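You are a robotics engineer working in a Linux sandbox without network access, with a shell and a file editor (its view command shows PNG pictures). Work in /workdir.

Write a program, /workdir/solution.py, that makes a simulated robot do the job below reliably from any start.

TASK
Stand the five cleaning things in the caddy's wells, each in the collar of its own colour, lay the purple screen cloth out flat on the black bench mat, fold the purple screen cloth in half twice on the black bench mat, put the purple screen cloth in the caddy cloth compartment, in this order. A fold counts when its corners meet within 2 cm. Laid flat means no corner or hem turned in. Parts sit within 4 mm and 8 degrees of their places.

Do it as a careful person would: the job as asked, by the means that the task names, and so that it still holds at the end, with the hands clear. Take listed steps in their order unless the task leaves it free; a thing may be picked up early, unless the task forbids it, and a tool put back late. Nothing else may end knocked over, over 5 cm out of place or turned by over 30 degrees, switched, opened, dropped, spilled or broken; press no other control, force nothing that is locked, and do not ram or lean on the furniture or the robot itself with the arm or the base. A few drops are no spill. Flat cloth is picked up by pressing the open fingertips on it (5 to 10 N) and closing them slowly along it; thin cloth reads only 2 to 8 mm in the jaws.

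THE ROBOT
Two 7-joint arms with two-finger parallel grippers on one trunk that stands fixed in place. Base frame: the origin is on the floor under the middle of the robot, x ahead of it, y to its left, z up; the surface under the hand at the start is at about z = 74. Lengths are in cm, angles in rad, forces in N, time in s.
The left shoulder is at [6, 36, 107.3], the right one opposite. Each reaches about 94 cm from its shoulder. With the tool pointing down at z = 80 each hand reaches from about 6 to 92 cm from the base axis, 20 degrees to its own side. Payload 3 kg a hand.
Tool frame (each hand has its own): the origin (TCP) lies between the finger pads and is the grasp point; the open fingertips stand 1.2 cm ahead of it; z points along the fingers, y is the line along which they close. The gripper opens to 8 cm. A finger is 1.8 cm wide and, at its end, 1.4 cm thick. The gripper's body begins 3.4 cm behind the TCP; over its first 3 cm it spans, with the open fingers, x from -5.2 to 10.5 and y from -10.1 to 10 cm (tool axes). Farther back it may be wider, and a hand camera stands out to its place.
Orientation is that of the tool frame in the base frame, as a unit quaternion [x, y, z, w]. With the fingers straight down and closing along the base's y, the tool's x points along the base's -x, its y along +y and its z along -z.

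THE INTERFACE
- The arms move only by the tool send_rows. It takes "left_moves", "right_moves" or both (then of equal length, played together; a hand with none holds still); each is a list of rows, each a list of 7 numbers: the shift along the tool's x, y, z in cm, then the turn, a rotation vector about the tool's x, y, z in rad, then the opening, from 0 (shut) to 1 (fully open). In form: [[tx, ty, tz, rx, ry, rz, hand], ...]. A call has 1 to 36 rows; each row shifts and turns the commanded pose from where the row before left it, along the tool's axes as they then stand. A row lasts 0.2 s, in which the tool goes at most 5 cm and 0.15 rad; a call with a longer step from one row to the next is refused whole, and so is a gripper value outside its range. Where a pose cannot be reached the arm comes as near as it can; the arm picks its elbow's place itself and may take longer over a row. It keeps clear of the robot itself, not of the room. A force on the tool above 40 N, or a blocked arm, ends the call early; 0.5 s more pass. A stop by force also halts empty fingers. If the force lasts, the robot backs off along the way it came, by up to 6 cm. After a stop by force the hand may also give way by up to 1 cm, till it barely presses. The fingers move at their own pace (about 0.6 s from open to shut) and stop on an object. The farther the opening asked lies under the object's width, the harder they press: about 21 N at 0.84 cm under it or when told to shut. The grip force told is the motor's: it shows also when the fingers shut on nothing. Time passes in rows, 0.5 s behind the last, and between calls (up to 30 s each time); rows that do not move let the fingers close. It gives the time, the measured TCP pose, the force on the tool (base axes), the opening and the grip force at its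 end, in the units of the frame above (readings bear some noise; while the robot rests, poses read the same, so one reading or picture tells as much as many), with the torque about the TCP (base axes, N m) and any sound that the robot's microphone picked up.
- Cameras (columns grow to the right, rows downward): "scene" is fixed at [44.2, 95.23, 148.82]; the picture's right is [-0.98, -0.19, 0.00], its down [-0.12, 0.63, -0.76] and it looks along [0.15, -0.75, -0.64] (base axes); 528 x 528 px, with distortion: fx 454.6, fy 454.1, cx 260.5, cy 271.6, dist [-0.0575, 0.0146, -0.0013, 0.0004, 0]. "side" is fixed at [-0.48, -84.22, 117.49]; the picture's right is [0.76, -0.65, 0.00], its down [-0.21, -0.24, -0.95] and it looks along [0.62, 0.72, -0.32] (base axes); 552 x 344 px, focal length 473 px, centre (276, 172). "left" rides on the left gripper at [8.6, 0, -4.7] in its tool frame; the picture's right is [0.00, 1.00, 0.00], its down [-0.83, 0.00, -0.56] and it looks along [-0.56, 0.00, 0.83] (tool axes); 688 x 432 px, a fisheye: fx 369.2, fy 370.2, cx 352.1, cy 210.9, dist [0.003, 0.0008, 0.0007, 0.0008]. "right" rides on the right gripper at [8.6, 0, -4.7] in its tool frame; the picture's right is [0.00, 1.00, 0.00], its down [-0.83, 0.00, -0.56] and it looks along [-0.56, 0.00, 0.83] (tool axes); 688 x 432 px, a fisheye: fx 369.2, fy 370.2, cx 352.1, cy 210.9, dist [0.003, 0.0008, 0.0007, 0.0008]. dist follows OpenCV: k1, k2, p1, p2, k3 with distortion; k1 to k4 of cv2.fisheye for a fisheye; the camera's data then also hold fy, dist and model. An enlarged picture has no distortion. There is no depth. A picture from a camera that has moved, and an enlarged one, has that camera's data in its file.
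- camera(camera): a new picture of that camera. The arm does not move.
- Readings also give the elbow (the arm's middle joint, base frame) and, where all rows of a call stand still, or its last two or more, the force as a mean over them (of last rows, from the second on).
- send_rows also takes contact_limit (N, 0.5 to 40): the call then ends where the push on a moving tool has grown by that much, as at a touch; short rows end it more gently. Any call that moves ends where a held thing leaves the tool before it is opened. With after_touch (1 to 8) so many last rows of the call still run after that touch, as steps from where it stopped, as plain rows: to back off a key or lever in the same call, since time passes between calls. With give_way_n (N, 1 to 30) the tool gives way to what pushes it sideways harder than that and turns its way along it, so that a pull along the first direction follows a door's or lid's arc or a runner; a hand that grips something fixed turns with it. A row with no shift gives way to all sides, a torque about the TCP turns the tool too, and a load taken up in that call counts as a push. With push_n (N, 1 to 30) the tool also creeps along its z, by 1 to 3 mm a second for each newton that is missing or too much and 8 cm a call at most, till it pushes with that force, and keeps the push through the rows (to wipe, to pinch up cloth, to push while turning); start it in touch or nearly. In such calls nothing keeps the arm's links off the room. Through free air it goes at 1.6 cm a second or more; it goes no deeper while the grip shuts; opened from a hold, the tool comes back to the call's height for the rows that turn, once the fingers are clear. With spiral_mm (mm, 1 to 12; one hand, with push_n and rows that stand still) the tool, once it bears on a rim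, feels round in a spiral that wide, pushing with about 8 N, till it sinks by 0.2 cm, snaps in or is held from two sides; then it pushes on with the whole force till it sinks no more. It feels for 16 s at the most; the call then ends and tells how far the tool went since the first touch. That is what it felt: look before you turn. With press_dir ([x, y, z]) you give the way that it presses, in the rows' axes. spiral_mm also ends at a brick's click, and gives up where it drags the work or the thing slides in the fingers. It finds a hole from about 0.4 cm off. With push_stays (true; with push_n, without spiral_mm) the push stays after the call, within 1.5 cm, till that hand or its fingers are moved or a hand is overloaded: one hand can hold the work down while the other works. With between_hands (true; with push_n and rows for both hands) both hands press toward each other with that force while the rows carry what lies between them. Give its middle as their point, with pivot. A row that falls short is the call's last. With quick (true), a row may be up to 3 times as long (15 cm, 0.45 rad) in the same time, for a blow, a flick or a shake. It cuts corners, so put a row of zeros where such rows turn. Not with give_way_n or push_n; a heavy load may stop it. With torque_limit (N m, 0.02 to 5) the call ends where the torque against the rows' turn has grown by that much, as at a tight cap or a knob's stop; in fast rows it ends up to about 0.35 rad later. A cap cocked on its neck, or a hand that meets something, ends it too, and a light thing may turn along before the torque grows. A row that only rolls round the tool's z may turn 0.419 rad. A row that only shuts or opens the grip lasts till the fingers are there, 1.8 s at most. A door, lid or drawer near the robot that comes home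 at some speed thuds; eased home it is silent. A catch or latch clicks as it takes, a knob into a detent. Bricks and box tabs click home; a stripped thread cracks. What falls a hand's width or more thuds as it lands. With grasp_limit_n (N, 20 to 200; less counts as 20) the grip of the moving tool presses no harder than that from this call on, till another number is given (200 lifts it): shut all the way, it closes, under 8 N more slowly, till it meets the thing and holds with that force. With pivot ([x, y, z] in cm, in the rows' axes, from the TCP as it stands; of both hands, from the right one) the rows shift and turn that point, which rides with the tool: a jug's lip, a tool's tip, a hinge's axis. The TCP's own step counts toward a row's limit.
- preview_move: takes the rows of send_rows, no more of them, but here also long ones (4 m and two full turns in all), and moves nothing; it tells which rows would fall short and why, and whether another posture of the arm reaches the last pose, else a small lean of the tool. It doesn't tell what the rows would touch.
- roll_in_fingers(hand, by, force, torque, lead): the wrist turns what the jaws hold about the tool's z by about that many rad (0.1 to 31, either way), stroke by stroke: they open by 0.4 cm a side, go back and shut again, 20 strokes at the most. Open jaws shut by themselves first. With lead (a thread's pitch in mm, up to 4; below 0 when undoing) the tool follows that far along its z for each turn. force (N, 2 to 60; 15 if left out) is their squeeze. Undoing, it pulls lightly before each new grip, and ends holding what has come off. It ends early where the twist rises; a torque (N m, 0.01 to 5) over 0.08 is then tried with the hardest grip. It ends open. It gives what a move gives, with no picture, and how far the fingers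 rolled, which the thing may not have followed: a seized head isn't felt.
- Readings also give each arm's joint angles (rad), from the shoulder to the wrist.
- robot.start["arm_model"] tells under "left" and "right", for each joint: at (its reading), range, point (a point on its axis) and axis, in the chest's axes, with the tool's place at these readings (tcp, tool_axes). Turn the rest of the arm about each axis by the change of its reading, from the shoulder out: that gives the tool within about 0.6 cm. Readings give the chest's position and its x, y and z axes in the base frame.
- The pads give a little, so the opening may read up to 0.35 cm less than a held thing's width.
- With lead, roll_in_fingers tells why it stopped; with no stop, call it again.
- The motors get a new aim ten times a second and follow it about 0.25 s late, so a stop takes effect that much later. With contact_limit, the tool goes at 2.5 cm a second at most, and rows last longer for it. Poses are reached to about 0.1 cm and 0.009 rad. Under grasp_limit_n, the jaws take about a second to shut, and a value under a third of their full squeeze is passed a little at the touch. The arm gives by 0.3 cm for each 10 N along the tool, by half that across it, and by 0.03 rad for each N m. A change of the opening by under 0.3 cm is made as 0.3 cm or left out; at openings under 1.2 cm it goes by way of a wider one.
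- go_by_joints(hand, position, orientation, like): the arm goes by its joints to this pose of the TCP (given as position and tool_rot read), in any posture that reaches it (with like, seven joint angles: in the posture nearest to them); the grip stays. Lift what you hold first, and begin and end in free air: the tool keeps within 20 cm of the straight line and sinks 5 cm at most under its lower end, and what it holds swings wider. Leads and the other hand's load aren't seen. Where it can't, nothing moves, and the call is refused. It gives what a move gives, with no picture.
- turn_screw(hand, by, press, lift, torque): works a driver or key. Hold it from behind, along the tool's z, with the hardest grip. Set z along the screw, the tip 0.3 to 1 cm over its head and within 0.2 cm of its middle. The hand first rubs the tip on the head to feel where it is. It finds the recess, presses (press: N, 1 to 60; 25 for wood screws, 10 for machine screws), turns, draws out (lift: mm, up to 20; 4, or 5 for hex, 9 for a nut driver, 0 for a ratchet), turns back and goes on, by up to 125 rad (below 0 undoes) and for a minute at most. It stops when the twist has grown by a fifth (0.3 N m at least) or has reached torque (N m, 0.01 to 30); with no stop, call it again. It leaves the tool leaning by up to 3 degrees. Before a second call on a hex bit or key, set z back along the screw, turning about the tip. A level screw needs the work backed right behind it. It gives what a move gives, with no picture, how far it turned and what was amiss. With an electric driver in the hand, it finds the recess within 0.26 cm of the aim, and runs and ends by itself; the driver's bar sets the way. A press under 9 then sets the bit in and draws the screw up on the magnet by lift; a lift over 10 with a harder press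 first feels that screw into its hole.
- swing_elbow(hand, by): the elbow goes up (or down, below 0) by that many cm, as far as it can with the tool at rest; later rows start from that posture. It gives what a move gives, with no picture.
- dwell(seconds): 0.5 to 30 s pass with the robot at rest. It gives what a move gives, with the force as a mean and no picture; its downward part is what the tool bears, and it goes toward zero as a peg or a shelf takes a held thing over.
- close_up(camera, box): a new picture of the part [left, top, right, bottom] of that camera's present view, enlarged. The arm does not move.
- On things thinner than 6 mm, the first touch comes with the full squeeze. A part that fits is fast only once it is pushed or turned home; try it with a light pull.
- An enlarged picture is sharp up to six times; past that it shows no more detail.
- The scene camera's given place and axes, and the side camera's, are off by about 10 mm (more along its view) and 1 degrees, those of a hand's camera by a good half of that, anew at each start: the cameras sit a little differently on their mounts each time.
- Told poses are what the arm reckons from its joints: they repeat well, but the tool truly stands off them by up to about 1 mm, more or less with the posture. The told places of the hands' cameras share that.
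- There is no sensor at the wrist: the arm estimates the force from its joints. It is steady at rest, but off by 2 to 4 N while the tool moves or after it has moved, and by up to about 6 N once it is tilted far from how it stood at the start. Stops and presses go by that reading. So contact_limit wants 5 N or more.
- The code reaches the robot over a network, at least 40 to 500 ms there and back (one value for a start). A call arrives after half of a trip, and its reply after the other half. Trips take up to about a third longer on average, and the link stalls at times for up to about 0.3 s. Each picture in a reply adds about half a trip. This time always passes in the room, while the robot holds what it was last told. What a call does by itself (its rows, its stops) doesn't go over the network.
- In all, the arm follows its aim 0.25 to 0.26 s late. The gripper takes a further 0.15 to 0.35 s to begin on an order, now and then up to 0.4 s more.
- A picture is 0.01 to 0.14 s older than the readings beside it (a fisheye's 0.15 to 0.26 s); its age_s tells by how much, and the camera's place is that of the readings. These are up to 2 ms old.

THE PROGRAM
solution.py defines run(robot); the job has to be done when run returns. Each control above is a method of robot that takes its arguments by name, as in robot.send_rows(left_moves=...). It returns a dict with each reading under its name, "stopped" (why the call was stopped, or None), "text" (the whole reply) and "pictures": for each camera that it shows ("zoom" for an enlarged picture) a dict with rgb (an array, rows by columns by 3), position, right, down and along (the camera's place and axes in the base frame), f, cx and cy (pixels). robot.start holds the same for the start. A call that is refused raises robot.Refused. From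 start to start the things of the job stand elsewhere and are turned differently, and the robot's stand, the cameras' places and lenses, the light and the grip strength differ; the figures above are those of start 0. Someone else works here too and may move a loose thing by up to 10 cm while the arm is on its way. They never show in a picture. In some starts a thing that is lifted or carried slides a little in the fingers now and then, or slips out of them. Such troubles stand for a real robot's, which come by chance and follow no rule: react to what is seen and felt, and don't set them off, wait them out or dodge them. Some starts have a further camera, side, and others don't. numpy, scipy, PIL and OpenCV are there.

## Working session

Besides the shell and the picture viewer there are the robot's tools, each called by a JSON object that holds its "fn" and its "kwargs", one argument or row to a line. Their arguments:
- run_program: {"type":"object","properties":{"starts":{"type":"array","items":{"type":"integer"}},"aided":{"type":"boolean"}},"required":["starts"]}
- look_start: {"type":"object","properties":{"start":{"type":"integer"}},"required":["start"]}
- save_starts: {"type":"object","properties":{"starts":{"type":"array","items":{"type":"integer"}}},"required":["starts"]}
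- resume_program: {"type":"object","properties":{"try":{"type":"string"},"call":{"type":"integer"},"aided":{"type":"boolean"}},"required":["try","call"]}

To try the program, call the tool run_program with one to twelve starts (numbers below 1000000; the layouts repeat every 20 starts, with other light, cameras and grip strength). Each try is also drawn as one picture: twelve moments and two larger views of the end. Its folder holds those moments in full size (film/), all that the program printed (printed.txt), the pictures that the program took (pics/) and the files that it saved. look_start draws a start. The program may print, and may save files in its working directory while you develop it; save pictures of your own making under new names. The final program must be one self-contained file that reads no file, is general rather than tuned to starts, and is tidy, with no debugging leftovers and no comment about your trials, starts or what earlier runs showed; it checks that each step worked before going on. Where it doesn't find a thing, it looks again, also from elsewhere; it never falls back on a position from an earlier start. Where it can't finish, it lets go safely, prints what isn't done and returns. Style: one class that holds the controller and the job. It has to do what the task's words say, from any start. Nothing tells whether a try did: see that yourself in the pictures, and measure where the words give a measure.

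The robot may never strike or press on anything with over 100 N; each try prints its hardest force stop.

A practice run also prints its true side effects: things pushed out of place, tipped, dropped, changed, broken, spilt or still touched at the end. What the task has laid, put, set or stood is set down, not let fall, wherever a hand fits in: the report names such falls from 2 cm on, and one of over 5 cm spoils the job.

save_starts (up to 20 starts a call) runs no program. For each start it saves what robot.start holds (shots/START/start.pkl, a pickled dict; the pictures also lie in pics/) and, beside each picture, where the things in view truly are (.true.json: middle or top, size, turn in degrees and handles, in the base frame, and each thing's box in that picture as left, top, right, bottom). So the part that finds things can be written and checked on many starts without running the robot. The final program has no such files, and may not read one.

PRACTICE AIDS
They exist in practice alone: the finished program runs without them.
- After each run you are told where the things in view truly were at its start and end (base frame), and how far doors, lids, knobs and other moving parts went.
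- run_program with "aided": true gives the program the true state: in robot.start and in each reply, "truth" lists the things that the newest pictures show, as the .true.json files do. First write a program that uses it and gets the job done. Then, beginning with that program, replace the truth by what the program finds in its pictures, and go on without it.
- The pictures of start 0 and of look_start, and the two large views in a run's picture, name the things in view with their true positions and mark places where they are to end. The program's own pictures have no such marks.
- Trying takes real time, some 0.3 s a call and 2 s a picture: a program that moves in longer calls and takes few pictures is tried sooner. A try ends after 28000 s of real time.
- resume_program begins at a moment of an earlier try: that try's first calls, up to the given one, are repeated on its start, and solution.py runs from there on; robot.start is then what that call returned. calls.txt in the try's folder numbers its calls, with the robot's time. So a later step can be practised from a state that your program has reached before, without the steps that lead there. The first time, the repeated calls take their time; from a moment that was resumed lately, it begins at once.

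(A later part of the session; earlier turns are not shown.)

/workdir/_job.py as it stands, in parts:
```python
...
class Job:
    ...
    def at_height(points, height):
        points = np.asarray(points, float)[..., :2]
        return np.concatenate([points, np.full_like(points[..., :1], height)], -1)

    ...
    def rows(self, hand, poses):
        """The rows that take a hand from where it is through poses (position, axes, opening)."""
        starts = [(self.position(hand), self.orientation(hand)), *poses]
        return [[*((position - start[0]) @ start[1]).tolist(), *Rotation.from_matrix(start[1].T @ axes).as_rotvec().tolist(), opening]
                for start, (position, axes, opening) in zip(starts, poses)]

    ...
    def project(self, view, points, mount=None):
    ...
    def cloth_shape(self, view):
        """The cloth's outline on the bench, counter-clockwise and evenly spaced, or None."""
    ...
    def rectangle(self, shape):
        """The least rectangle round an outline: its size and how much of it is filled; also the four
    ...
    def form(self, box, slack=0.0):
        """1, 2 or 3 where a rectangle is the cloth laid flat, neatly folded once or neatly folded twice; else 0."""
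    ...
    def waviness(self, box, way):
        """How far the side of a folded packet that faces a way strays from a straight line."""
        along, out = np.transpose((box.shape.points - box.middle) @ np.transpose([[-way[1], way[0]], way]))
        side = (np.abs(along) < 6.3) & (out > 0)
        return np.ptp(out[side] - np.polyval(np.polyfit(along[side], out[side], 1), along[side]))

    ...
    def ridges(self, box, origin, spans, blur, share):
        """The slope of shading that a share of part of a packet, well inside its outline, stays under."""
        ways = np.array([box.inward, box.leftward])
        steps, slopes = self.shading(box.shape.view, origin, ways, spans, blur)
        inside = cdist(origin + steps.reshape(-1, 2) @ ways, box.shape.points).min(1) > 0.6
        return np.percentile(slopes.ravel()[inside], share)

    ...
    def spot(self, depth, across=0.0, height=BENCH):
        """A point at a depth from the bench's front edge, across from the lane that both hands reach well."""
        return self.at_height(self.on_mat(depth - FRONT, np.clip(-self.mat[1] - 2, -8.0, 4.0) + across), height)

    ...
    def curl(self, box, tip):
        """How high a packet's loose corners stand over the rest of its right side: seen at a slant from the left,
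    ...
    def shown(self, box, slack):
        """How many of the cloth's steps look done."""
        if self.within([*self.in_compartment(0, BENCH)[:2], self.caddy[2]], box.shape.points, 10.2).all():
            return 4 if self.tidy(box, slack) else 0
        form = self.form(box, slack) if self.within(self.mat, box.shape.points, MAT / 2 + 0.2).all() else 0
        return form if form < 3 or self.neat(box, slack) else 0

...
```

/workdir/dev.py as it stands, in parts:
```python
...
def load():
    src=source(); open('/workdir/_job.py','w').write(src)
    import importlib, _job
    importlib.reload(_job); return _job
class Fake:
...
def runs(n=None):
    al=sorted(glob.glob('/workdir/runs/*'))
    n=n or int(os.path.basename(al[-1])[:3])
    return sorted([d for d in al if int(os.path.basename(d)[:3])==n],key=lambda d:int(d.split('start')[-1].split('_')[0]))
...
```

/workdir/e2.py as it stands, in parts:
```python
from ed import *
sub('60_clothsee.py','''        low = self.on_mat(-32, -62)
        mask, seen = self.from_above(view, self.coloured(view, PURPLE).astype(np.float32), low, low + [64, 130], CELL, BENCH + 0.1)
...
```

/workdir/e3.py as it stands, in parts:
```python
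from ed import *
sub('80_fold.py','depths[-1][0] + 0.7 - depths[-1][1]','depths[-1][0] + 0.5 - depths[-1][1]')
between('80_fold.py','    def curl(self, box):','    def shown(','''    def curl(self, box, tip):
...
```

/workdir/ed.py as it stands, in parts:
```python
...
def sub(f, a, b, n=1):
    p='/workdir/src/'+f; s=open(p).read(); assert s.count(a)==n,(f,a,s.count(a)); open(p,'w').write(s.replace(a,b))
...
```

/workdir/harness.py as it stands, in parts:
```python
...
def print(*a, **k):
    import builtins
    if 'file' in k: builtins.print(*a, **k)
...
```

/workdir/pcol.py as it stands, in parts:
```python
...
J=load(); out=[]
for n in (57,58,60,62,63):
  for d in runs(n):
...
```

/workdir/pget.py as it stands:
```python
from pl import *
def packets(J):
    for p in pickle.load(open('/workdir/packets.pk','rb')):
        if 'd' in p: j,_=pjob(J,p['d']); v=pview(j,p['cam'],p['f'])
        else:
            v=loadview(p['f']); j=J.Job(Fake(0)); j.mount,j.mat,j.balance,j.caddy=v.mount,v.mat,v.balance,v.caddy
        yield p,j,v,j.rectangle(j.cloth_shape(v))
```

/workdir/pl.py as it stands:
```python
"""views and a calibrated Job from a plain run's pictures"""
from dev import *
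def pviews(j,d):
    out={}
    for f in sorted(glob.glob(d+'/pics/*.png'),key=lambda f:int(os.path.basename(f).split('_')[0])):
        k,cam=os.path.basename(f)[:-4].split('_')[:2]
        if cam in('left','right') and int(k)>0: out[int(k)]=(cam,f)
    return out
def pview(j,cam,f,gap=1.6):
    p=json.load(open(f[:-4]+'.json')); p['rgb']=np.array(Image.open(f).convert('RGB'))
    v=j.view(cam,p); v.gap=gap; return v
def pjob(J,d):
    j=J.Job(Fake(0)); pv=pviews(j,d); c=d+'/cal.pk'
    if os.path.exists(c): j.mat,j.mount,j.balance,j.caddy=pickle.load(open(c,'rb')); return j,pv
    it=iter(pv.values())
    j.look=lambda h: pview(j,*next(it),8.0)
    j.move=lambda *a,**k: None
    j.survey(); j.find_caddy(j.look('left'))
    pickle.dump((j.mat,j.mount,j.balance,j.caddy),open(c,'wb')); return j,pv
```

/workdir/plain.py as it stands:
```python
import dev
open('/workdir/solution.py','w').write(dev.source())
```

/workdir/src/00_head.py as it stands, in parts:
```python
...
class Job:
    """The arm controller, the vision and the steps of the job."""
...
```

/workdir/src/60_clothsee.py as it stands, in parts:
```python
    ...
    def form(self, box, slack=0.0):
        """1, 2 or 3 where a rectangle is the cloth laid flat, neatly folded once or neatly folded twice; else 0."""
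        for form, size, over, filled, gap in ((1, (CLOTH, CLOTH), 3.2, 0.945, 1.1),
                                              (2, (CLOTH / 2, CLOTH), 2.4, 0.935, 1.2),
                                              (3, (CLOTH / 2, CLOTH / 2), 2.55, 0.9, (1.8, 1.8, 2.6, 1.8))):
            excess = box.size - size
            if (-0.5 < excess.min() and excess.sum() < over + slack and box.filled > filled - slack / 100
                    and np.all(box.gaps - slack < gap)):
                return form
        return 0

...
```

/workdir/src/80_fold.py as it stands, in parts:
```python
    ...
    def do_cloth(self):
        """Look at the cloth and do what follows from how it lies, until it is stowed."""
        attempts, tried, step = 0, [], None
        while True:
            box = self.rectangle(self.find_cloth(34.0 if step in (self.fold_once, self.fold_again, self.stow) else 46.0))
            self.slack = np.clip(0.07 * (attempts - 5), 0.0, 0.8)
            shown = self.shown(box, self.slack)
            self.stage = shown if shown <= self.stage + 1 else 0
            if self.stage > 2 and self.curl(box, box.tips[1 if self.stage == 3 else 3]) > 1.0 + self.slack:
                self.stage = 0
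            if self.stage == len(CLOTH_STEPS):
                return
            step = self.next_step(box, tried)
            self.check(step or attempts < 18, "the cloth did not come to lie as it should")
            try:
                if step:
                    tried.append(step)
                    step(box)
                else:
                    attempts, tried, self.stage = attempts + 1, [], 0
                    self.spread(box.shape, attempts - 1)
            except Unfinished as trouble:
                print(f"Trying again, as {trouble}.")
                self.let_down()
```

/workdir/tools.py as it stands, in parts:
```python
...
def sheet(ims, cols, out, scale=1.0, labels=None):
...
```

```bash
cd /workdir && sed -i 's/for n in (57,58,60,62,63):/for n in (57,58,60,62,63,69):/' pcol.py && python3 pcol.py 64 68 && cat > ev6.py <<'EOF'
from pget import *
J=load(); rows=[]
for p,j,v,b in packets(J):
    if not p['stowed'] and j.shown(b,0)==3:
        ways=np.array([b.inward,b.leftward]); L=(b.shape.points-b.middle)@ways.T
        # right side profile near the loose corner vs the middle
        r=L[(L[:,1]<0)&(np.abs(L[:,0])<6.5)]
        rows.append((p['tag'],p['spread'],*b.gaps,*b.size,j.waviness(b,-b.leftward),j.waviness(b,b.leftward)))
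print(len(rows))
for r in sorted(rows,key=lambda r:-r[1])[:22]: print(r[0],*[f'{x:.2f}' for x in r[1:]])
print('by gap')
for r in sorted(rows,key=lambda r:-r[3])[:14]: print(r[0],*[f'{x:.2f}' for x in r[1:]])
a=np.array([r[1:] for r in rows]); print(np.round(np.percentile(a,[50,90,97],axis=0),2))
EOF
python3 ev6.py
```

```text
279
143
60/286/222r 2.50 0.73 0.73 0.38 0.23 16.43 16.65 0.41 0.39
60/286/228l 2.50 0.63 0.77 0.36 0.12 16.35 16.70 0.57 0.42
58/160/348r 2.34 0.45 0.36 1.47 1.04 16.57 16.39 0.37 0.78
58/160/355l 2.34 0.41 0.32 1.64 0.93 16.58 16.39 0.41 0.91
69/429/159r 2.19 0.29 1.22 0.69 1.10 16.36 17.00 0.33 0.40
69/429/166l 2.19 0.28 1.20 0.67 0.86 16.38 17.02 0.48 0.49
58/175/289r 2.08 0.22 0.40 1.41 0.29 16.62 16.74 0.25 0.51
63/402/143r 1.94 0.19 0.41 1.26 0.41 16.74 16.13 0.25 0.26
63/402/150l 1.94 0.11 0.33 1.33 0.46 16.91 16.34 0.18 0.40
58/173/499r 1.81 0.49 0.25 0.52 0.73 16.76 16.52 0.33 0.26
58/173/505l 1.81 0.39 0.25 0.48 0.69 16.66 16.53 0.39 0.28
57/120/523r 1.70 0.35 0.23 1.29 0.67 16.49 16.03 0.19 0.33
57/120/530l 1.70 0.28 0.24 1.18 0.67 16.51 16.18 0.22 0.24
58/167/286r 1.70 0.32 0.60 1.16 0.88 16.00 16.75 0.24 0.26
58/167/293l 1.70 0.27 0.57 1.12 0.89 16.05 16.64 0.26 0.22
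58/179/546r 1.68 0.29 0.66 1.63 0.59 16.20 16.39 0.40 0.65
58/179/551l 1.68 0.45 0.64 1.62 0.58 16.20 16.20 0.32 0.55
63/410/200r 1.68 0.35 0.55 1.51 0.27 16.86 16.41 0.14 0.61
63/410/206l 1.68 0.43 0.51 1.51 0.15 16.83 16.40 0.16 0.57
69/420/138r 1.62 0.63 0.61 1.38 0.20 16.74 16.83 0.21 0.54
69/420/146l 1.62 0.62 0.57 1.45 0.34 16.69 16.93 0.23 0.50
69/439/172r 1.57 0.70 0.45 1.17 0.42 16.88 16.88 0.28 0.21
by gap
69/429/159r 2.19 0.29 1.22 0.69 1.10 16.36 17.00 0.33 0.40
69/429/166l 2.19 0.28 1.20 0.67 0.86 16.38 17.02 0.48 0.49
60/286/228l 2.50 0.63 0.77 0.36 0.12 16.35 16.70 0.57 0.42
60/286/222r 2.50 0.73 0.73 0.38 0.23 16.43 16.65 0.41 0.39
68/1020/577l -1.00 0.27 0.67 0.28 0.35 16.73 16.25 0.34 0.16
58/179/546r 1.68 0.29 0.66 1.63 0.59 16.20 16.39 0.40 0.65
64/1011/477l -1.00 0.26 0.66 1.28 0.42 16.35 16.37 0.22 0.28
58/179/551l 1.68 0.45 0.64 1.62 0.58 16.20 16.20 0.32 0.55
64/1011/471r -1.00 0.34 0.64 1.35 0.69 16.27 16.30 0.18 0.41
68/1022/324r -1.00 0.24 0.62 1.36 0.34 16.57 16.44 0.25 0.40
68/1033/341l -1.00 0.30 0.61 0.99 0.50 16.60 16.40 0.21 0.29
69/420/138r 1.62 0.63 0.61 1.38 0.20 16.74 16.83 0.21 0.54
58/177/290l 1.05 0.20 0.61 0.96 0.45 16.66 16.33 0.23 0.37
58/167/286r 1.70 0.32 0.60 1.16 0.88 16.00 16.75 0.24 0.26
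[[ 1.05  0.29  0.4   1.22  0.39 16.6  16.41  0.21  0.45]
 [ 1.7   0.46  0.6   1.66  0.85 16.84 16.71  0.3   0.78]
 [ 2.19  0.63  0.67  1.76  0.95 16.98 16.87  0.4   0.97]]
```

```bash
cd /workdir && python3 - <<'EOF'
from ed import *
sub('60_clothsee.py','(1.8, 1.8, 2.6, 1.8)','(1.2, 0.9, 2.6, 1.8)')
sub('80_fold.py','> 1.0 + self.slack:','> 1.1 + self.slack:')
EOF
python3 plain.py && python3 -m pyflakes solution.py; python3 -c "import solution" && rm -rf src_v3 && cp -r src src_v3
```

```text
python3.13: No module named pyflakes
```

{"fn": "run_program", "kwargs": {
  "starts": [1040,1042,1043,1045,1046,1048,1049,1051,1052,1055,1057,1058]
}}

```text
start 1040: the program ran to its end; ended at 892 s after 415 calls; force stops 0; side effects: none; picture: runs/070_start1040/film.png
truly, at the start (base frame, cm): blue screen spray middle [46.2, -47.1, 79.5], turned -112.0 degrees; red screen brush middle [45.6, 38.8, 78.5], turned -114.0 degrees; green polish jar middle [47.3, 32.2, 76.9], turned 23.0 degrees; yellow swab tube middle [47.9, -37.4, 78.0], turned 66.0 degrees; orange dust blower middle [80.0, -42.7, 79.2], turned -68.0 degrees; purple screen cloth middle [64.8, -40.8, 76.1], its own corners [[56.8, -34.7, 76.5], [64.1, -39.6, 74.1], [70.8, -41.8, 74.1], [63.9, -32.5, 74.1]], 19% lying open; black bench mat top [66.5, -4.0, 74.0], turned -90.0 degrees; caddy cloth compartment top [62.6, 38.5, 74.5], turned 90.0 degrees; screen care caddy middle [65.2, 38.5, 75.5], turned -90.0 degrees
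truly, at the end (base frame, cm): blue screen spray middle [75.1, 46.0, 80.0], turned -111.0 degrees; red screen brush middle [75.1, 42.2, 79.0], turned -114.0 degrees; green polish jar middle [75.3, 38.3, 77.4], turned -52.0 degrees; yellow swab tube middle [75.1, 34.3, 78.5], turned 126.0 degrees; orange dust blower middle [75.1, 30.7, 79.7], turned -64.0 degrees; purple screen cloth middle [62.4, 38.3, 74.8], its own corners [[69.9, 30.7, 74.7], [69.9, 30.7, 74.9], [69.6, 30.8, 75.1], [69.6, 31.4, 74.6]], 26% lying open; black bench mat top [66.5, -4.0, 74.0], turned -90.0 degrees; caddy cloth compartment top [62.6, 38.5, 74.5], turned 90.0 degrees; grey replacement remote middle [53.7, 60.5, 74.9], turned 2.0 degrees; screen care caddy middle [65.2, 38.5, 75.5], turned -90.0 degrees
truly, parts that move: brown carton right bottom flap turns from 90 (shut) to 0 (open) degrees: -0 at the start, -0 to -0 on the way, -0 at the end; brown carton right wall turns from 90 (shut) to 0 (open) degrees: 2 at the start, 2 to 2 on the way, 2 at the end; brown carton right top flap turns from 90 (shut) to 0 (open) degrees: -0 at the start, -0 to -0 on the way, -0 at the end

start 1042: the program ran to its end; ended at 1288 s after 541 calls; force stops 0; side effects: none; picture: runs/070_start1042/film.png
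truly, at the start (base frame, cm): blue screen spray middle [50.7, -37.6, 79.5], turned -101.0 degrees; red screen brush middle [47.1, 37.7, 78.5], turned -71.0 degrees; green polish jar middle [51.1, 57.5, 76.9], turned -166.0 degrees; yellow swab tube middle [52.6, -44.4, 78.0], turned 46.0 degrees; orange dust blower middle [86.7, -31.6, 79.2], turned -87.0 degrees; purple screen cloth middle [60.8, -35.6, 76.1], its own corners [[55.7, -24.7, 75.7], [60.4, -33.3, 74.1], [66.3, -41.8, 74.1], [66.5, -28.1, 74.2]], 23% lying open; black bench mat top [66.4, 1.0, 74.0], turned -90.0 degrees; caddy cloth compartment top [62.6, 43.5, 74.5], turned 90.0 degrees; screen care caddy middle [65.2, 43.5, 75.5], turned -90.0 degrees
truly, at the end (base frame, cm): blue screen spray middle [75.0, 50.9, 80.0], turned -100.0 degrees; red screen brush middle [75.1, 47.1, 79.0], turned -71.0 degrees; green polish jar middle [75.2, 43.2, 77.4], turned -152.0 degrees; yellow swab tube middle [75.2, 39.3, 78.5], turned -44.0 degrees; orange dust blower middle [75.1, 35.7, 79.7], turned 79.0 degrees; purple screen cloth middle [62.4, 43.5, 74.7], its own corners [[69.7, 36.2, 75.0], [69.8, 36.0, 74.6], [69.7, 35.9, 74.6], [69.0, 36.1, 74.6]], 26% lying open; black bench mat top [66.4, 1.0, 74.0], turned -90.0 degrees; caddy cloth compartment top [62.5, 43.5, 74.5], turned 90.0 degrees; screen care caddy middle [65.1, 43.5, 75.5], turned -90.0 degrees; grey replacement remote middle [53.7, 65.5, 74.9], turned 2.0 degrees
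truly, parts that move: brown carton right bottom flap turns from 90 (shut) to 0 (open) degrees: -0 at the start, -0 to -0 on the way, -0 at the end; brown carton right wall turns from 90 (shut) to 0 (open) degrees: 2 at the start, 2 to 2 on the way, 2 at the end; brown carton back bottom flap turns from 90 (shut) to 0 (open) degrees: 0 at the start, 0 to 0 on the way, 0 at the end; brown carton back wall turns from 90 (shut) to 0 (open) degrees: 178 at the start, 178 to 178 on the way, 178 at the end; brown carton back top flap turns from 90 (shut) to 0 (open) degrees: 0 at the start, 0 to 0 on the way, 0 at the end; brown carton right top flap turns from 90 (shut) to 0 (open) degrees: -0 at the start, -0 to -0 on the way, -0 at the end

start 1043: the program ran to its end; ended at 666 s after 314 calls; force stops 0; side effects: none; picture: runs/070_start1043/film.png
truly, at the start (base frame, cm): blue screen spray middle [52.3, -22.3, 79.5], turned 48.0 degrees; red screen brush middle [54.4, 56.0, 78.5], turned -82.0 degrees; green polish jar middle [53.0, 45.2, 76.9], turned -123.0 degrees; yellow swab tube middle [55.7, -29.6, 78.0], turned 136.0 degrees; orange dust blower middle [80.6, -28.7, 79.2], turned 29.0 degrees; purple screen cloth middle [70.9, -33.5, 75.9], its own corners [[67.1, -23.6, 76.6], [70.9, -31.4, 74.1], [77.2, -35.2, 74.1], [69.5, -25.7, 77.5]], 21% lying open; black bench mat top [71.4, 11.0, 74.0], turned -90.0 degrees; caddy cloth compartment top [67.6, 53.5, 74.5], turned 90.0 degrees; screen care caddy middle [70.2, 53.5, 75.5], turned -90.0 degrees
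truly, at the end (base frame, cm): blue screen spray middle [80.1, 60.9, 80.0], turned 47.0 degrees; red screen brush middle [80.2, 57.2, 79.0], turned -81.0 degrees; green polish jar middle [80.1, 53.3, 77.4], turned -153.0 degrees; yellow swab tube middle [80.1, 49.3, 78.5], turned 47.0 degrees; orange dust blower middle [80.3, 45.7, 79.7], turned 30.0 degrees; purple screen cloth middle [67.4, 53.9, 74.8], its own corners [[74.8, 46.2, 74.9], [73.8, 46.5, 74.6], [74.5, 46.1, 74.7], [74.7, 46.3, 74.8]], 26% lying open; black bench mat top [71.4, 11.0, 74.0], turned -90.0 degrees; caddy cloth compartment top [67.6, 53.5, 74.5], turned 90.0 degrees; green signal board middle [63.2, -64.0, 76.3], turned 0.0 degrees; screen care caddy middle [70.2, 53.5, 75.5], turned -90.0 degrees
truly, parts that move: brown carton right bottom flap turns from 90 (shut) to 0 (open) degrees: -0 at the start, -0 to -0 on the way, -0 at the end; brown carton right wall turns from 90 (shut) to 0 (open) degrees: 2 at the start, 2 to 2 on the way, 2 at the end; brown carton back bottom flap turns from 90 (shut) to 0 (open) degrees: 0 at the start, 0 to 0 on the way, 0 at the end

start 1045: the program ran to its end; ended at 692 s after 309 calls; force stops 0; side effects: none; picture: runs/070_start1045/film.png
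truly, at the start (base frame, cm): blue screen spray middle [42.6, -49.8, 79.5], turned 140.0 degrees; red screen brush middle [40.3, 33.4, 78.5], turned -108.0 degrees; green polish jar middle [41.0, 24.0, 76.9], turned 14.0 degrees; yellow swab tube middle [48.1, -45.1, 78.0], turned -30.0 degrees; orange dust blower middle [79.8, -52.2, 79.2], turned -153.0 degrees; purple screen cloth middle [58.5, -49.2, 75.9], its own corners [[55.4, -37.4, 77.5], [58.3, -46.9, 74.1], [64.1, -52.7, 74.2], [60.7, -40.8, 75.2]], 23% lying open; black bench mat top [61.5, -9.0, 74.0], turned -90.0 degrees; caddy cloth compartment top [57.6, 33.5, 74.5], turned 90.0 degrees
truly, at the end (base frame, cm): blue screen spray middle [70.1, 40.9, 80.0], turned 139.0 degrees; red screen brush middle [70.1, 37.1, 79.0], turned -109.0 degrees; green polish jar middle [70.1, 33.2, 77.4], turned -46.0 degrees; yellow swab tube middle [70.1, 29.2, 78.5], turned 61.0 degrees; orange dust blower middle [70.1, 25.7, 79.7], turned -153.0 degrees; purple screen cloth middle [57.9, 33.3, 74.8], its own corners [[65.5, 26.1, 74.9], [64.9, 26.4, 74.6], [65.7, 25.9, 74.7], [65.4, 26.1, 74.8]], 27% lying open; black bench mat top [61.5, -9.0, 74.0], turned -90.0 degrees; caddy cloth compartment top [57.6, 33.5, 74.5], turned 90.0 degrees; grey replacement remote middle [48.7, 55.5, 74.9], turned 2.0 degrees; screen care caddy middle [60.2, 33.5, 75.5], turned -90.0 degrees; red tape gun middle [56.0, 66.1, 76.9], turned 0.0 degrees
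truly, parts that move: brown carton right bottom flap turns from 90 (shut) to 0 (open) degrees: -0 at the start, -0 to -0 on the way, -0 at the end; brown carton right wall turns from 90 (shut) to 0 (open) degrees: 2 at the start, 2 to 2 on the way, 2 at the end; brown carton right top flap turns from 90 (shut) to 0 (open) degrees: -0 at the start, -0 to -0 on the way, -0 at the end

start 1046: the program ran to its end; ended at 709 s after 318 calls; force stops 0; side effects: none; picture: runs/070_start1046/film.png
truly, at the start (base frame, cm): blue screen spray middle [41.9, -36.0, 79.5], turned -177.0 degrees; red screen brush middle [41.7, 42.8, 78.5], turned -81.0 degrees; green polish jar middle [38.6, 28.2, 76.9], turned -177.0 degrees; yellow swab tube middle [40.5, -48.4, 78.0], turned 146.0 degrees; orange dust blower middle [89.0, -40.8, 79.2], turned -153.0 degrees; purple screen cloth middle [59.6, -49.7, 75.7], its own corners [[55.7, -39.7, 76.6], [58.5, -48.1, 74.1], [64.8, -50.8, 74.1], [61.3, -42.2, 74.4]], 22% lying open; black bench mat top [61.5, -4.0, 74.0], turned -90.0 degrees; caddy cloth compartment top [57.6, 38.5, 74.5], turned 90.0 degrees; screen care caddy middle [60.2, 38.5, 75.5], turned -90.0 degrees
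truly, at the end (base frame, cm): blue screen spray middle [70.1, 46.0, 80.0], turned -176.0 degrees; red screen brush middle [70.1, 42.2, 79.0], turned -81.0 degrees; green polish jar middle [70.1, 38.3, 77.4], turned -177.0 degrees; yellow swab tube middle [70.1, 34.2, 78.5], turned 146.0 degrees; orange dust blower middle [70.3, 30.6, 79.7], turned -153.0 degrees; purple screen cloth middle [57.2, 38.8, 74.8], its own corners [[64.4, 31.1, 75.1], [63.8, 31.4, 74.6], [64.3, 31.1, 74.8], [64.5, 31.0, 75.0]], 26% lying open; black bench mat top [61.5, -4.0, 74.0], turned -90.0 degrees; caddy cloth compartment top [57.6, 38.5, 74.5], turned 90.0 degrees; screen care caddy middle [60.2, 38.5, 75.5], turned -90.0 degrees; grey replacement remote middle [48.7, 60.5, 74.9], turned 2.0 degrees; red tape gun middle [56.0, 71.1, 76.9], turned 0.0 degrees
truly, parts that move: brown carton right bottom flap turns from 90 (shut) to 0 (open) degrees: -0 at the start, -0 to -0 on the way, -0 at the end; brown carton right wall turns from 90 (shut) to 0 (open) degrees: 2 at the start, 2 to 2 on the way, 2 at the end; brown carton right top flap turns from 90 (shut) to 0 (open) degrees: -0 at the start, -0 to -0 on the way, -0 at the end; brown carton back bottom flap turns from 90 (shut) to 0 (open) degrees: 0 at the start, 0 to 0 on the way, 0 at the end

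start 1048: the program ran to its end; ended at 650 s after 306 calls; force stops 0; side effects: none; picture: runs/070_start1048/film.png
truly, at the start (base frame, cm): blue screen spray middle [45.0, -40.4, 79.5], turned 75.0 degrees; red screen brush middle [44.3, 36.7, 78.5], turned -84.0 degrees; green polish jar middle [48.6, 53.1, 76.9], turned 142.0 degrees; yellow swab tube middle [40.5, -45.1, 78.0], turned 85.0 degrees; orange dust blower middle [71.6, -41.4, 79.2], turned 130.0 degrees; purple screen cloth middle [60.8, -41.1, 76.2], its own corners [[52.2, -34.9, 76.1], [59.9, -39.4, 74.1], [68.0, -42.4, 74.1], [59.4, -32.7, 74.7]], 20% lying open; black bench mat top [61.4, -4.0, 74.0], turned -90.0 degrees; caddy cloth compartment top [57.6, 38.5, 74.5], turned 90.0 degrees; screen care caddy middle [60.2, 38.5, 75.5], turned -90.0 degrees; caddy leaflet middle [84.4, 38.2, 87.3], turned -91.0 degrees
truly, at the end (base frame, cm): blue screen spray middle [70.1, 45.9, 80.0], turned 80.0 degrees; red screen brush middle [70.1, 42.0, 79.0], turned -84.0 degrees; green polish jar middle [70.0, 38.2, 77.4], turned -172.0 degrees; yellow swab tube middle [70.2, 34.2, 78.5], turned 41.0 degrees; orange dust blower middle [70.1, 30.6, 79.7], turned 132.0 degrees; purple screen cloth middle [57.7, 38.6, 74.8], its own corners [[65.3, 31.2, 75.0], [64.2, 31.0, 74.6], [64.7, 31.2, 74.7], [65.1, 31.2, 74.9]], 26% lying open; black bench mat top [61.4, -4.0, 74.0], turned -90.0 degrees; caddy cloth compartment top [57.5, 38.5, 74.5], turned 90.0 degrees; screen care caddy middle [60.1, 38.5, 75.5], turned -90.0 degrees; grey replacement remote middle [48.7, 60.5, 74.9], turned 2.0 degrees; red tape gun middle [56.1, 71.0, 76.9], turned 0.0 degrees
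truly, parts that move: brown carton right bottom flap turns from 90 (shut) to 0 (open) degrees: -0 at the start, -0 to -0 on the way, -0 at the end; brown carton right wall turns from 90 (shut) to 0 (open) degrees: 2 at the start, 2 to 2 on the way, 2 at the end; brown carton back bottom flap turns from 90 (shut) to 0 (open) degrees: 0 at the start, 0 to 0 on the way, 0 at the end; brown carton back wall turns from 90 (shut) to 0 (open) degrees: 178 at the start, 178 to 178 on the way, 178 at the end; brown carton back top flap turns from 90 (shut) to 0 (open) degrees: 0 at the start, 0 to 0 on the way, 0 at the end; brown carton right top flap turns from 90 (shut) to 0 (open) degrees: -0 at the start, -0 to -0 on the way, -0 at the end

start 1049: the program ran to its end; ended at 833 s after 382 calls; force stops 0; side effects: none; picture: runs/070_start1049/film.png
truly, at the start (base frame, cm): blue screen spray middle [36.8, -44.6, 79.5], turned 125.0 degrees; red screen brush middle [36.2, 27.3, 78.5], turned -118.0 degrees; green polish jar middle [36.4, 42.0, 76.9], turned 132.0 degrees; yellow swab tube middle [37.6, -54.9, 78.0], turned 137.0 degrees; orange dust blower middle [70.1, -44.0, 79.2], turned 25.0 degrees; purple screen cloth middle [54.7, -46.3, 76.6], its own corners [[47.7, -37.8, 75.5], [53.1, -46.2, 74.1], [62.5, -48.8, 74.2], [48.9, -40.1, 77.5]], 16% lying open; black bench mat top [56.5, -9.0, 74.0], turned -90.0 degrees; caddy cloth compartment top [52.6, 33.5, 74.5], turned 90.0 degrees; screen care caddy middle [55.2, 33.5, 75.5], turned -90.0 degrees; caddy leaflet middle [79.7, 38.1, 87.3], turned -91.0 degrees
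truly, at the end (base frame, cm): blue screen spray middle [65.1, 41.0, 80.0], turned 50.0 degrees; red screen brush middle [65.1, 37.1, 79.0], turned 166.0 degrees; green polish jar middle [65.1, 33.3, 77.4], turned -153.0 degrees; yellow swab tube middle [65.1, 29.2, 78.5], turned 92.0 degrees; orange dust blower middle [65.2, 25.7, 79.7], turned 28.0 degrees; purple screen cloth middle [52.6, 34.0, 74.9], its own corners [[59.6, 26.4, 74.8], [59.2, 26.5, 74.6], [59.8, 26.4, 74.7], [59.5, 26.4, 74.8]], 25% lying open; black bench mat top [56.5, -9.0, 74.0], turned -90.0 degrees; caddy cloth compartment top [52.6, 33.5, 74.5], turned 90.0 degrees; grey replacement remote middle [43.7, 55.5, 74.9], turned 2.0 degrees; screen care caddy middle [55.2, 33.5, 75.5], turned -90.0 degrees; red tape gun middle [51.0, 66.1, 76.9], turned 0.0 degrees; caddy leaflet middle [79.7, 38.1, 87.3], turned -91.0 degrees
truly, parts that move: brown carton right bottom flap turns from 90 (shut) to 0 (open) degrees: -0 at the start, -0 to -0 on the way, -0 at the end; brown carton right wall turns from 90 (shut) to 0 (open) degrees: 2 at the start, 2 to 2 on the way, 2 at the end; brown carton right top flap turns from 90 (shut) to 0 (open) degrees: -0 at the start, -0 to -0 on the way, -0 at the end; brown carton back bottom flap turns from 90 (shut) to 0 (open) degrees: 0 at the start, 0 to 0 on the way, 0 at the end; brown carton back wall turns from 90 (shut) to 0 (open) degrees: 178 at the start, 178 to 178 on the way, 178 at the end
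Trying again, as the cloth's corner was not where it had been seen.
Trying again, as the cloth was not held by opposite corners.

start 1051: the program ran to its end; ended at 2220 s after 856 calls; force stops 0; side effects: none; picture: runs/070_start1051/film.png
truly, at the start (base frame, cm): blue screen spray middle [51.3, -39.4, 79.5], turned 42.0 degrees; red screen brush middle [46.5, 35.5, 78.5], turned -110.0 degrees; green polish jar middle [47.9, 49.7, 76.9], turned 70.0 degrees; yellow swab tube middle [50.8, -32.0, 78.0], turned 141.0 degrees; orange dust blower middle [84.8, -34.6, 79.2], turned 163.0 degrees; purple screen cloth middle [61.3, -40.0, 75.9], its own corners [[54.5, -30.9, 75.9], [61.8, -39.1, 74.1], [66.6, -44.5, 74.1], [64.1, -29.7, 74.1]], 24% lying open; black bench mat top [66.4, 1.0, 74.0], turned -90.0 degrees; caddy cloth compartment top [62.6, 43.5, 74.5], turned 90.0 degrees; screen care caddy middle [65.2, 43.5, 75.5], turned -90.0 degrees
truly, at the end (base frame, cm): blue screen spray middle [75.1, 50.9, 80.0], turned 43.0 degrees; red screen brush middle [75.1, 47.2, 79.0], turned -110.0 degrees; green polish jar middle [75.1, 43.3, 77.4], turned 70.0 degrees; yellow swab tube middle [75.1, 39.2, 78.5], turned -159.0 degrees; orange dust blower middle [75.2, 35.7, 79.7], turned -177.0 degrees; purple screen cloth middle [69.2, -2.3, 74.5], its own corners [[75.5, -22.3, 74.9], [62.1, 0.0, 74.3], [68.4, 19.4, 74.5], [56.8, -6.1, 74.1]], 52% lying open; black bench mat top [66.4, 1.0, 74.0], turned -90.0 degrees; caddy cloth compartment top [62.6, 43.5, 74.5], turned 90.0 degrees; screen care caddy middle [65.2, 43.5, 75.5], turned -90.0 degrees; grey replacement remote middle [53.7, 65.5, 74.9], turned 2.0 degrees
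truly, parts that move: brown carton right bottom flap turns from 90 (shut) to 0 (open) degrees: -0 at the start, -0 to -0 on the way, -0 at the end
Trying again, as the cloth did not hang open.
Trying again, as the opposite corner did not lie free.
Trying again, as the opposite corner did not lie free.
Trying again, as the opposite corner did not lie free.
Trying again, as the cloth was lost on the way.
Trying again, as the opposite corner did not lie free.
Trying again, as the folded cloth could not be pinched.
Trying again, as the opposite corner did not lie free.
Trying again, as the opposite corner did not lie free.
Trying again, as the opposite corner did not lie free.
Trying again, as the opposite corner did not lie free.
Trying again, as the cloth's corner was not where it had been seen.
Trying again, as the opposite corner did not lie free.
Trying again, as the cloth did not hang open.
Trying again, as the opposite corner did not lie free.
Trying again, as the cloth was lost on the way.
Trying again, as no neighbouring corner lay free.
Stopped because the cloth did not come to lie as it should. Not done: lay the cloth out flat; fold it in half; fold it in half again; put it in its compartment.

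start 1052: the program ran to its end; ended at 1017 s after 413 calls; force stops 0; side effects: none; picture: runs/070_start1052/film.png
truly, at the start (base frame, cm): blue screen spray middle [50.5, -32.2, 79.5], turned -37.0 degrees; red screen brush middle [52.2, 50.2, 78.5], turned -118.0 degrees; green polish jar middle [52.7, 41.5, 76.9], turned -129.0 degrees; yellow swab tube middle [53.7, -40.4, 78.0], turned -47.0 degrees; orange dust blower middle [83.8, -28.1, 79.2], turned -92.0 degrees; purple screen cloth middle [65.6, -31.4, 76.0], its own corners [[56.4, -25.0, 76.9], [63.9, -29.8, 74.1], [72.9, -32.9, 74.9], [62.2, -26.1, 76.9]], 24% lying open; black bench mat top [71.4, 6.0, 74.0], turned -90.0 degrees; caddy cloth compartment top [67.6, 48.5, 74.5], turned 90.0 degrees; screen care caddy middle [70.2, 48.5, 75.5], turned -90.0 degrees
truly, at the end (base frame, cm): blue screen spray middle [80.1, 55.9, 80.0], turned -37.0 degrees; red screen brush middle [80.2, 52.1, 79.0], turned -118.0 degrees; green polish jar middle [80.1, 48.3, 77.4], turned -119.0 degrees; yellow swab tube middle [80.2, 44.2, 78.5], turned -121.0 degrees; orange dust blower middle [80.2, 40.7, 79.7], turned -93.0 degrees; purple screen cloth middle [67.8, 48.3, 74.8], its own corners [[74.8, 41.0, 74.6], [75.0, 41.5, 74.8], [75.2, 40.8, 74.7], [75.1, 40.5, 74.6]], 26% lying open; black bench mat top [71.4, 6.0, 74.0], turned -90.0 degrees; caddy cloth compartment top [67.6, 48.5, 74.5], turned 90.0 degrees; screen care caddy middle [70.2, 48.5, 75.5], turned -90.0 degrees; green signal board middle [63.2, -69.0, 76.3], turned 0.0 degrees; grey replacement remote middle [58.7, 70.5, 74.9], turned 2.0 degrees
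truly, parts that move: brown carton right bottom flap turns from 90 (shut) to 0 (open) degrees: -0 at the start, -0 to -0 on the way, -0 at the end; brown carton right wall turns from 90 (shut) to 0 (open) degrees: 2 at the start, 2 to 2 on the way, 2 at the end
Trying again, as the cloth did not hang open.
Trying again, as the opposite corner did not lie free.

start 1055: the program ran to its end; ended at 1424 s after 577 calls; force stops 0; side effects: none; picture: runs/070_start1055/film.png
truly, at the start (base frame, cm): blue screen spray middle [75.5, -36.2, 79.5], turned 130.0 degrees; red screen brush middle [45.7, 45.2, 78.5], turned -100.0 degrees; green polish jar middle [47.5, 37.1, 76.9], turned -163.0 degrees; yellow swab tube middle [48.0, -35.8, 78.0], turned -91.0 degrees; orange dust blower middle [89.3, -34.6, 79.2], turned -150.0 degrees; purple screen cloth middle [61.3, -40.0, 75.9], its own corners [[54.5, -30.9, 75.9], [61.8, -39.1, 74.1], [66.6, -44.5, 74.1], [64.1, -29.7, 74.1]], 24% lying open; black bench mat top [66.4, 1.0, 74.0], turned -90.0 degrees; caddy cloth compartment top [62.6, 43.5, 74.5], turned 90.0 degrees; green signal board middle [58.2, -74.0, 76.3], turned 0.0 degrees; brown supply board middle [58.2, -83.0, 76.8], turned 0.0 degrees; slim speaker middle [73.2, -78.5, 75.2], turned -87.0 degrees; screen care caddy middle [65.2, 43.5, 75.5], turned -90.0 degrees
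truly, at the end (base frame, cm): blue screen spray middle [75.1, 50.9, 80.0], turned 136.0 degrees; red screen brush middle [75.2, 47.2, 79.0], turned -100.0 degrees; green polish jar middle [75.2, 43.3, 77.4], turned 136.0 degrees; yellow swab tube middle [75.2, 39.2, 78.5], turned -97.0 degrees; orange dust blower middle [75.2, 35.7, 79.7], turned -150.0 degrees; purple screen cloth middle [62.9, 43.1, 74.8], its own corners [[70.8, 36.3, 74.7], [70.6, 35.8, 74.7], [70.7, 35.6, 74.6], [69.7, 36.0, 74.6]], 27% lying open; black bench mat top [66.4, 1.0, 74.0], turned -90.0 degrees; caddy cloth compartment top [62.6, 43.5, 74.5], turned 90.0 degrees; screen care caddy middle [65.2, 43.5, 75.5], turned -90.0 degrees; grey replacement remote middle [53.7, 65.5, 74.9], turned 2.0 degrees
truly, parts that move: brown carton right bottom flap turns from 90 (shut) to 0 (open) degrees: -0 at the start, -0 to -0 on the way, -0 at the end; brown carton right wall turns from 90 (shut) to 0 (open) degrees: 2 at the start, 2 to 2 on the way, 2 at the end; brown carton right top flap turns from 90 (shut) to 0 (open) degrees: -0 at the start, -0 to -0 on the way, -0 at the end
Trying again, as the opposite corner did not lie free.
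Trying again, as the opposite corner did not lie free.
Trying again, as the opposite corner did not lie free.
Trying again, as the opposite corner did not lie free.

start 1057: the program ran to its end; ended at 774 s after 370 calls; force stops 0; side effects: none; picture: runs/070_start1057/film.png
truly, at the start (base frame, cm): blue screen spray middle [41.1, -38.7, 79.5], turned 53.0 degrees; red screen brush middle [41.9, 37.4, 78.5], turned -89.0 degrees; green polish jar middle [39.4, 31.1, 76.9], turned -62.0 degrees; yellow swab tube middle [41.1, -47.2, 78.0], turned -172.0 degrees; orange dust blower middle [81.7, -39.7, 79.2], turned -12.0 degrees; purple screen cloth middle [56.3, -45.0, 75.9], its own corners [[49.5, -35.9, 75.9], [56.8, -44.1, 74.1], [61.6, -49.5, 74.1], [59.2, -34.7, 74.1]], 24% lying open; black bench mat top [61.5, -4.0, 74.0], turned -90.0 degrees; caddy cloth compartment top [57.6, 38.5, 74.5], turned 90.0 degrees; screen care caddy middle [60.2, 38.5, 75.5], turned -90.0 degrees
truly, at the end (base frame, cm): blue screen spray middle [70.1, 45.9, 80.0], turned 53.0 degrees; red screen brush middle [70.2, 42.2, 79.0], turned -89.0 degrees; green polish jar middle [70.1, 38.3, 77.4], turned -122.0 degrees; yellow swab tube middle [70.1, 34.3, 78.5], turned 128.0 degrees; orange dust blower middle [70.1, 30.8, 79.7], turned -10.0 degrees; purple screen cloth middle [57.5, 39.1, 74.8], its own corners [[64.3, 31.4, 75.3], [64.1, 31.5, 74.9], [64.3, 31.6, 75.0], [64.5, 31.5, 75.2]], 26% lying open; black bench mat top [61.5, -4.0, 74.0], turned -90.0 degrees; caddy cloth compartment top [57.6, 38.5, 74.5], turned 90.0 degrees; screen care caddy middle [60.2, 38.5, 75.5], turned -90.0 degrees; grey replacement remote middle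 [48.7, 60.5, 74.9], turned 2.0 degrees; red tape gun middle [56.0, 71.1, 76.9], turned 0.0 degrees
truly, parts that move: brown carton right bottom flap turns from 90 (shut) to 0 (open) degrees: -0 at the start, -0 to -0 on the way, -0 at the end; brown carton right wall turns from 90 (shut) to 0 (open) degrees: 2 at the start, 2 to 2 on the way, 2 at the end; brown carton right top flap turns from 90 (shut) to 0 (open) degrees: -0 at the start, -0 to -0 on the way, -0 at the end; brown carton back bottom flap turns from 90 (shut) to 0 (open) degrees: 0 at the start, 0 to 0 on the way, 0 at the end; brown carton back wall turns from 90 (shut) to 0 (open) degrees: 178 at the start, 178 to 178 on the way, 178 at the end

start 1058: the program ran to its end; ended at 773 s after 349 calls; force stops 0; side effects: none; picture: runs/070_start1058/film.png
truly, at the start (base frame, cm): blue screen spray middle [47.9, -47.0, 79.5], turned 46.0 degrees; red screen brush middle [48.8, 37.8, 78.5], turned -72.0 degrees; green polish jar middle [46.8, 52.2, 76.9], turned 130.0 degrees; yellow swab tube middle [46.8, -39.4, 78.0], turned 26.0 degrees; orange dust blower middle [83.5, -38.0, 79.2], turned 66.0 degrees; purple screen cloth middle [64.1, -41.5, 76.1], its own corners [[61.7, -30.0, 76.5], [65.4, -39.0, 74.0], [72.5, -45.5, 74.1], [61.6, -35.9, 77.3]], 20% lying open; black bench mat top [66.4, 1.0, 74.0], turned -90.0 degrees; caddy cloth compartment top [62.6, 43.5, 74.5], turned 90.0 degrees; screen care caddy middle [65.2, 43.5, 75.5], turned -90.0 degrees
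truly, at the end (base frame, cm): blue screen spray middle [75.0, 50.9, 80.0], turned 46.0 degrees; red screen brush middle [75.0, 47.1, 79.0], turned -72.0 degrees; green polish jar middle [75.1, 43.3, 77.4], turned 130.0 degrees; yellow swab tube middle [75.1, 39.2, 78.5], turned 85.0 degrees; orange dust blower middle [75.1, 35.7, 79.7], turned 65.0 degrees; purple screen cloth middle [62.4, 43.7, 74.8], its own corners [[69.3, 36.3, 75.6], [69.0, 36.0, 74.6], [69.4, 35.9, 74.6], [69.6, 36.5, 75.6]], 25% lying open; black bench mat top [66.4, 1.0, 74.0], turned -90.0 degrees; caddy cloth compartment top [62.5, 43.5, 74.5], turned 90.0 degrees; screen care caddy middle [65.1, 43.5, 75.5], turned -90.0 degrees; grey replacement remote middle [53.7, 65.5, 74.9], turned 2.0 degrees
truly, parts that move: brown carton right bottom flap turns from 90 (shut) to 0 (open) degrees: -0 at the start, -0 to -0 on the way, -0 at the end; brown carton right wall turns from 90 (shut) to 0 (open) degrees: 2 at the start, 2 to 2 on the way, 2 at the end; brown carton back bottom flap turns from 90 (shut) to 0 (open) degrees: 0 at the start, 0 to 0 on the way, 0 at the end; brown carton right top flap turns from 90 (shut) to 0 (open) degrees: -0 at the start, -0 to -0 on the way, -0 at the end
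```

```bash
cd /workdir && cat > chain.py <<'EOF'
"""overview pictures of a plain run's cloth phase with what the program made of them"""
from pl import *
from tools import sheet
J=load(); n=int(sys.argv[1]); draw=len(sys.argv)>3
for d in runs(n):
    st=d.split('start')[-1]
    if st not in sys.argv[2].split(','): continue
    j,pv=pjob(J,d); out=[]; ims=[]; labs=[]; last=None
    for k,(cam,f) in pv.items():
        if k<170: continue
        v=pview(j,cam,f); z=v.origin[2]; sh=j.cloth_shape(v)
        if not sh: continue
        if z<93 and cam=='left' and last is not None and abs(v.origin[2]-90.5)<0.6:
            jj=J.Job(Fake(0)); jj.__dict__.update(j.__dict__); jj.use=jj.travel=lambda *a:None; jj.look=lambda h:v
            out.append('curl %.2f'%jj.curl(last,last.tips[3 if last.middle[1]>j.mat[1]+30 else 1])); last=None; continue
        if z<100 or sh.sure.mean()<0.97: continue
        b=j.rectangle(sh); s=j.shown(b,0); form=j.form(b,0.8); stowed=b.middle[1]>j.mat[1]+30
        last=b if s>2 else None
        if form or stowed and sh.area>200:
            x=f'{k}:{"S" if stowed else "F"}{form}->{s}'
            if not s:
                x+=f' size {np.round(b.size,1)} fill {b.filled:.2f} gaps {np.round(b.gaps,1)}'
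                if form==3 or stowed: x+=' wav %.2f ridge %.2f corner %.2f'%(j.waviness(b,-b.inward),j.ridges(b,b.middle,((-6.5,4.5),(-5.0,6.0)),2.9,98),j.ridges(b,b.tips[1],[(0.7,4.5)]*2,1.5,95))
            out.append(x)
        elif abs(z-120)<1.5: out.append(f'{k}:a{sh.area:.0f}')
        if draw and int(sys.argv[3])<=k<=int(sys.argv[4]):
            g=np.stack(np.meshgrid(np.linspace(26,-26,208),np.linspace(32,-45,308),indexing='ij'),-1)+j.spot(21)[:2]+([0,35] if stowed else [0,0])
            u=j.project(v,j.at_height(g,74.1)).astype(np.float32).reshape(208,308,2)
            ims.append(cv2.remap(v.rgb,u[...,0],u[...,1],cv2.INTER_LINEAR)); labs.append(f'{k}{cam[0]} {z-74:.0f}')
    print(st,' | '.join(out))
    if draw: sheet(ims,6,'v/a.png',1,labs)
EOF
python3 chain.py 70 1040,1042,1043,1045,1046,1048,1049,1052,1055,1057,1058; python3 chain.py 70 1051 170 999
```

```text
1040 201:a189 | 280:F1->0 size [33.1 31.7] fill 0.94 gaps [0.5 0.4 0.1 0.8] | 323:F1->1 | 341:F2->0 size [16.4 32.6] fill 0.95 gaps [0.2 0.5 1.3 0.1] | 386:F1->1 | 404:F2->2 | 443:F3->3 | curl 0.03 | 451:F3->3 | 463:S3->4 | curl 0.33
1042 233:a219 | 313:F1->1 | 331:F2->2 | 362:F3->3 | curl 0.09 | 370:F3->3 | 381:F3->3 | 391:F3->3 | 404:S0->0 size [18.4 18.5] fill 0.83 gaps [0.4 0.2 2.4 1.6] wav 0.34 ridge 0.12 corner 0.31 | 488:a635 | 528:F1->1 | 545:F2->2 | 575:F3->3 | curl 0.04 | 585:F3->3 | 597:S3->4 | curl 0.59
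1043 207:a213 | 287:F1->1 | 305:F2->2 | 336:F3->3 | curl 0.10 | 344:F3->3 | 357:S3->4 | curl 0.29
1045 200:a225 | 280:F1->1 | 298:F2->2 | 330:F3->3 | curl 0.07 | 339:F3->3 | 352:S3->4 | curl 0.41
1046 212:a208 | 293:F1->1 | 310:F2->2 | 340:F3->3 | curl 0.08 | 349:F3->3 | 361:S3->4 | curl 0.43
1048 197:a194 | 278:F1->1 | 296:F2->2 | 327:F3->3 | curl 0.19 | 335:F3->3 | 348:S3->4 | curl 0.17
1049 207:a146 | 224:a294 | 279:a450 | 356:F1->1 | 373:F2->2 | 408:F3->3 | curl 0.52 | 415:F3->3 | 429:S3->4 | curl 0.32
1052 219:a241 | 310:a268 | 329:a309 | 395:F1->1 | 413:F2->2 | 441:F3->3 | curl 0.02 | 449:F3->3 | 462:S3->4 | curl 0.35
1055 209:a231 | 303:F1->1 | 320:F2->2 | 349:F3->3 | curl 0.18 | 359:F3->3 | 372:S0->0 size [16.5 16.3] fill 0.93 gaps [2.2 0.1 0.4 0.1] wav 1.25 ridge 0.06 corner 0.06 | 409:a242 | 439:a321 | 461:a320 | 481:a301 | 565:F1->1 | 582:F2->2 | 610:F3->3 | curl 0.08 | 619:F3->3 | 632:S3->4 | curl 0.42
1057 206:a228 | 288:a747 | 328:F1->1 | 336:F1->1 | 354:F2->2 | 394:F3->3 | curl 0.23 | 403:F3->3 | 416:S3->4 | curl 0.76
1058 191:a183 | 271:F1->0 size [32.8 32.1] fill 0.96 gaps [0.5 0.6 1.3 0.1] | 279:F1->0 size [32.8 32.2] fill 0.96 gaps [0.5 0.6 1.5 0.2] | 287:F1->0 size [32.7 32.2] fill 0.96 gaps [0.6 0.6 1.5 0.2] | 327:F1->1 | 344:F2->2 | 372:F3->3 | curl 0.41 | 381:F3->3 | 394:S3->4 | curl 1.02
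1051 204:a229 | 283:a489 | 331:a610 | 360:a307 | 381:a358 | 402:a365 | 454:a303 | 474:a307 | 539:a988 | 544:F1->0 size [32.2 32. ] fill 0.97 gaps [0.2 1.4 0.4 0.4] | 549:F1->0 size [32.2 32. ] fill 0.97 gaps [0.4 1.2 0.4 0.4] | 566:F2->2 | 623:a299 | 657:a281 | 677:a307 | 696:a329 | 701:a324 | 745:a340 | 797:a430 | 818:a294 | 870:a260 | 923:a529
```

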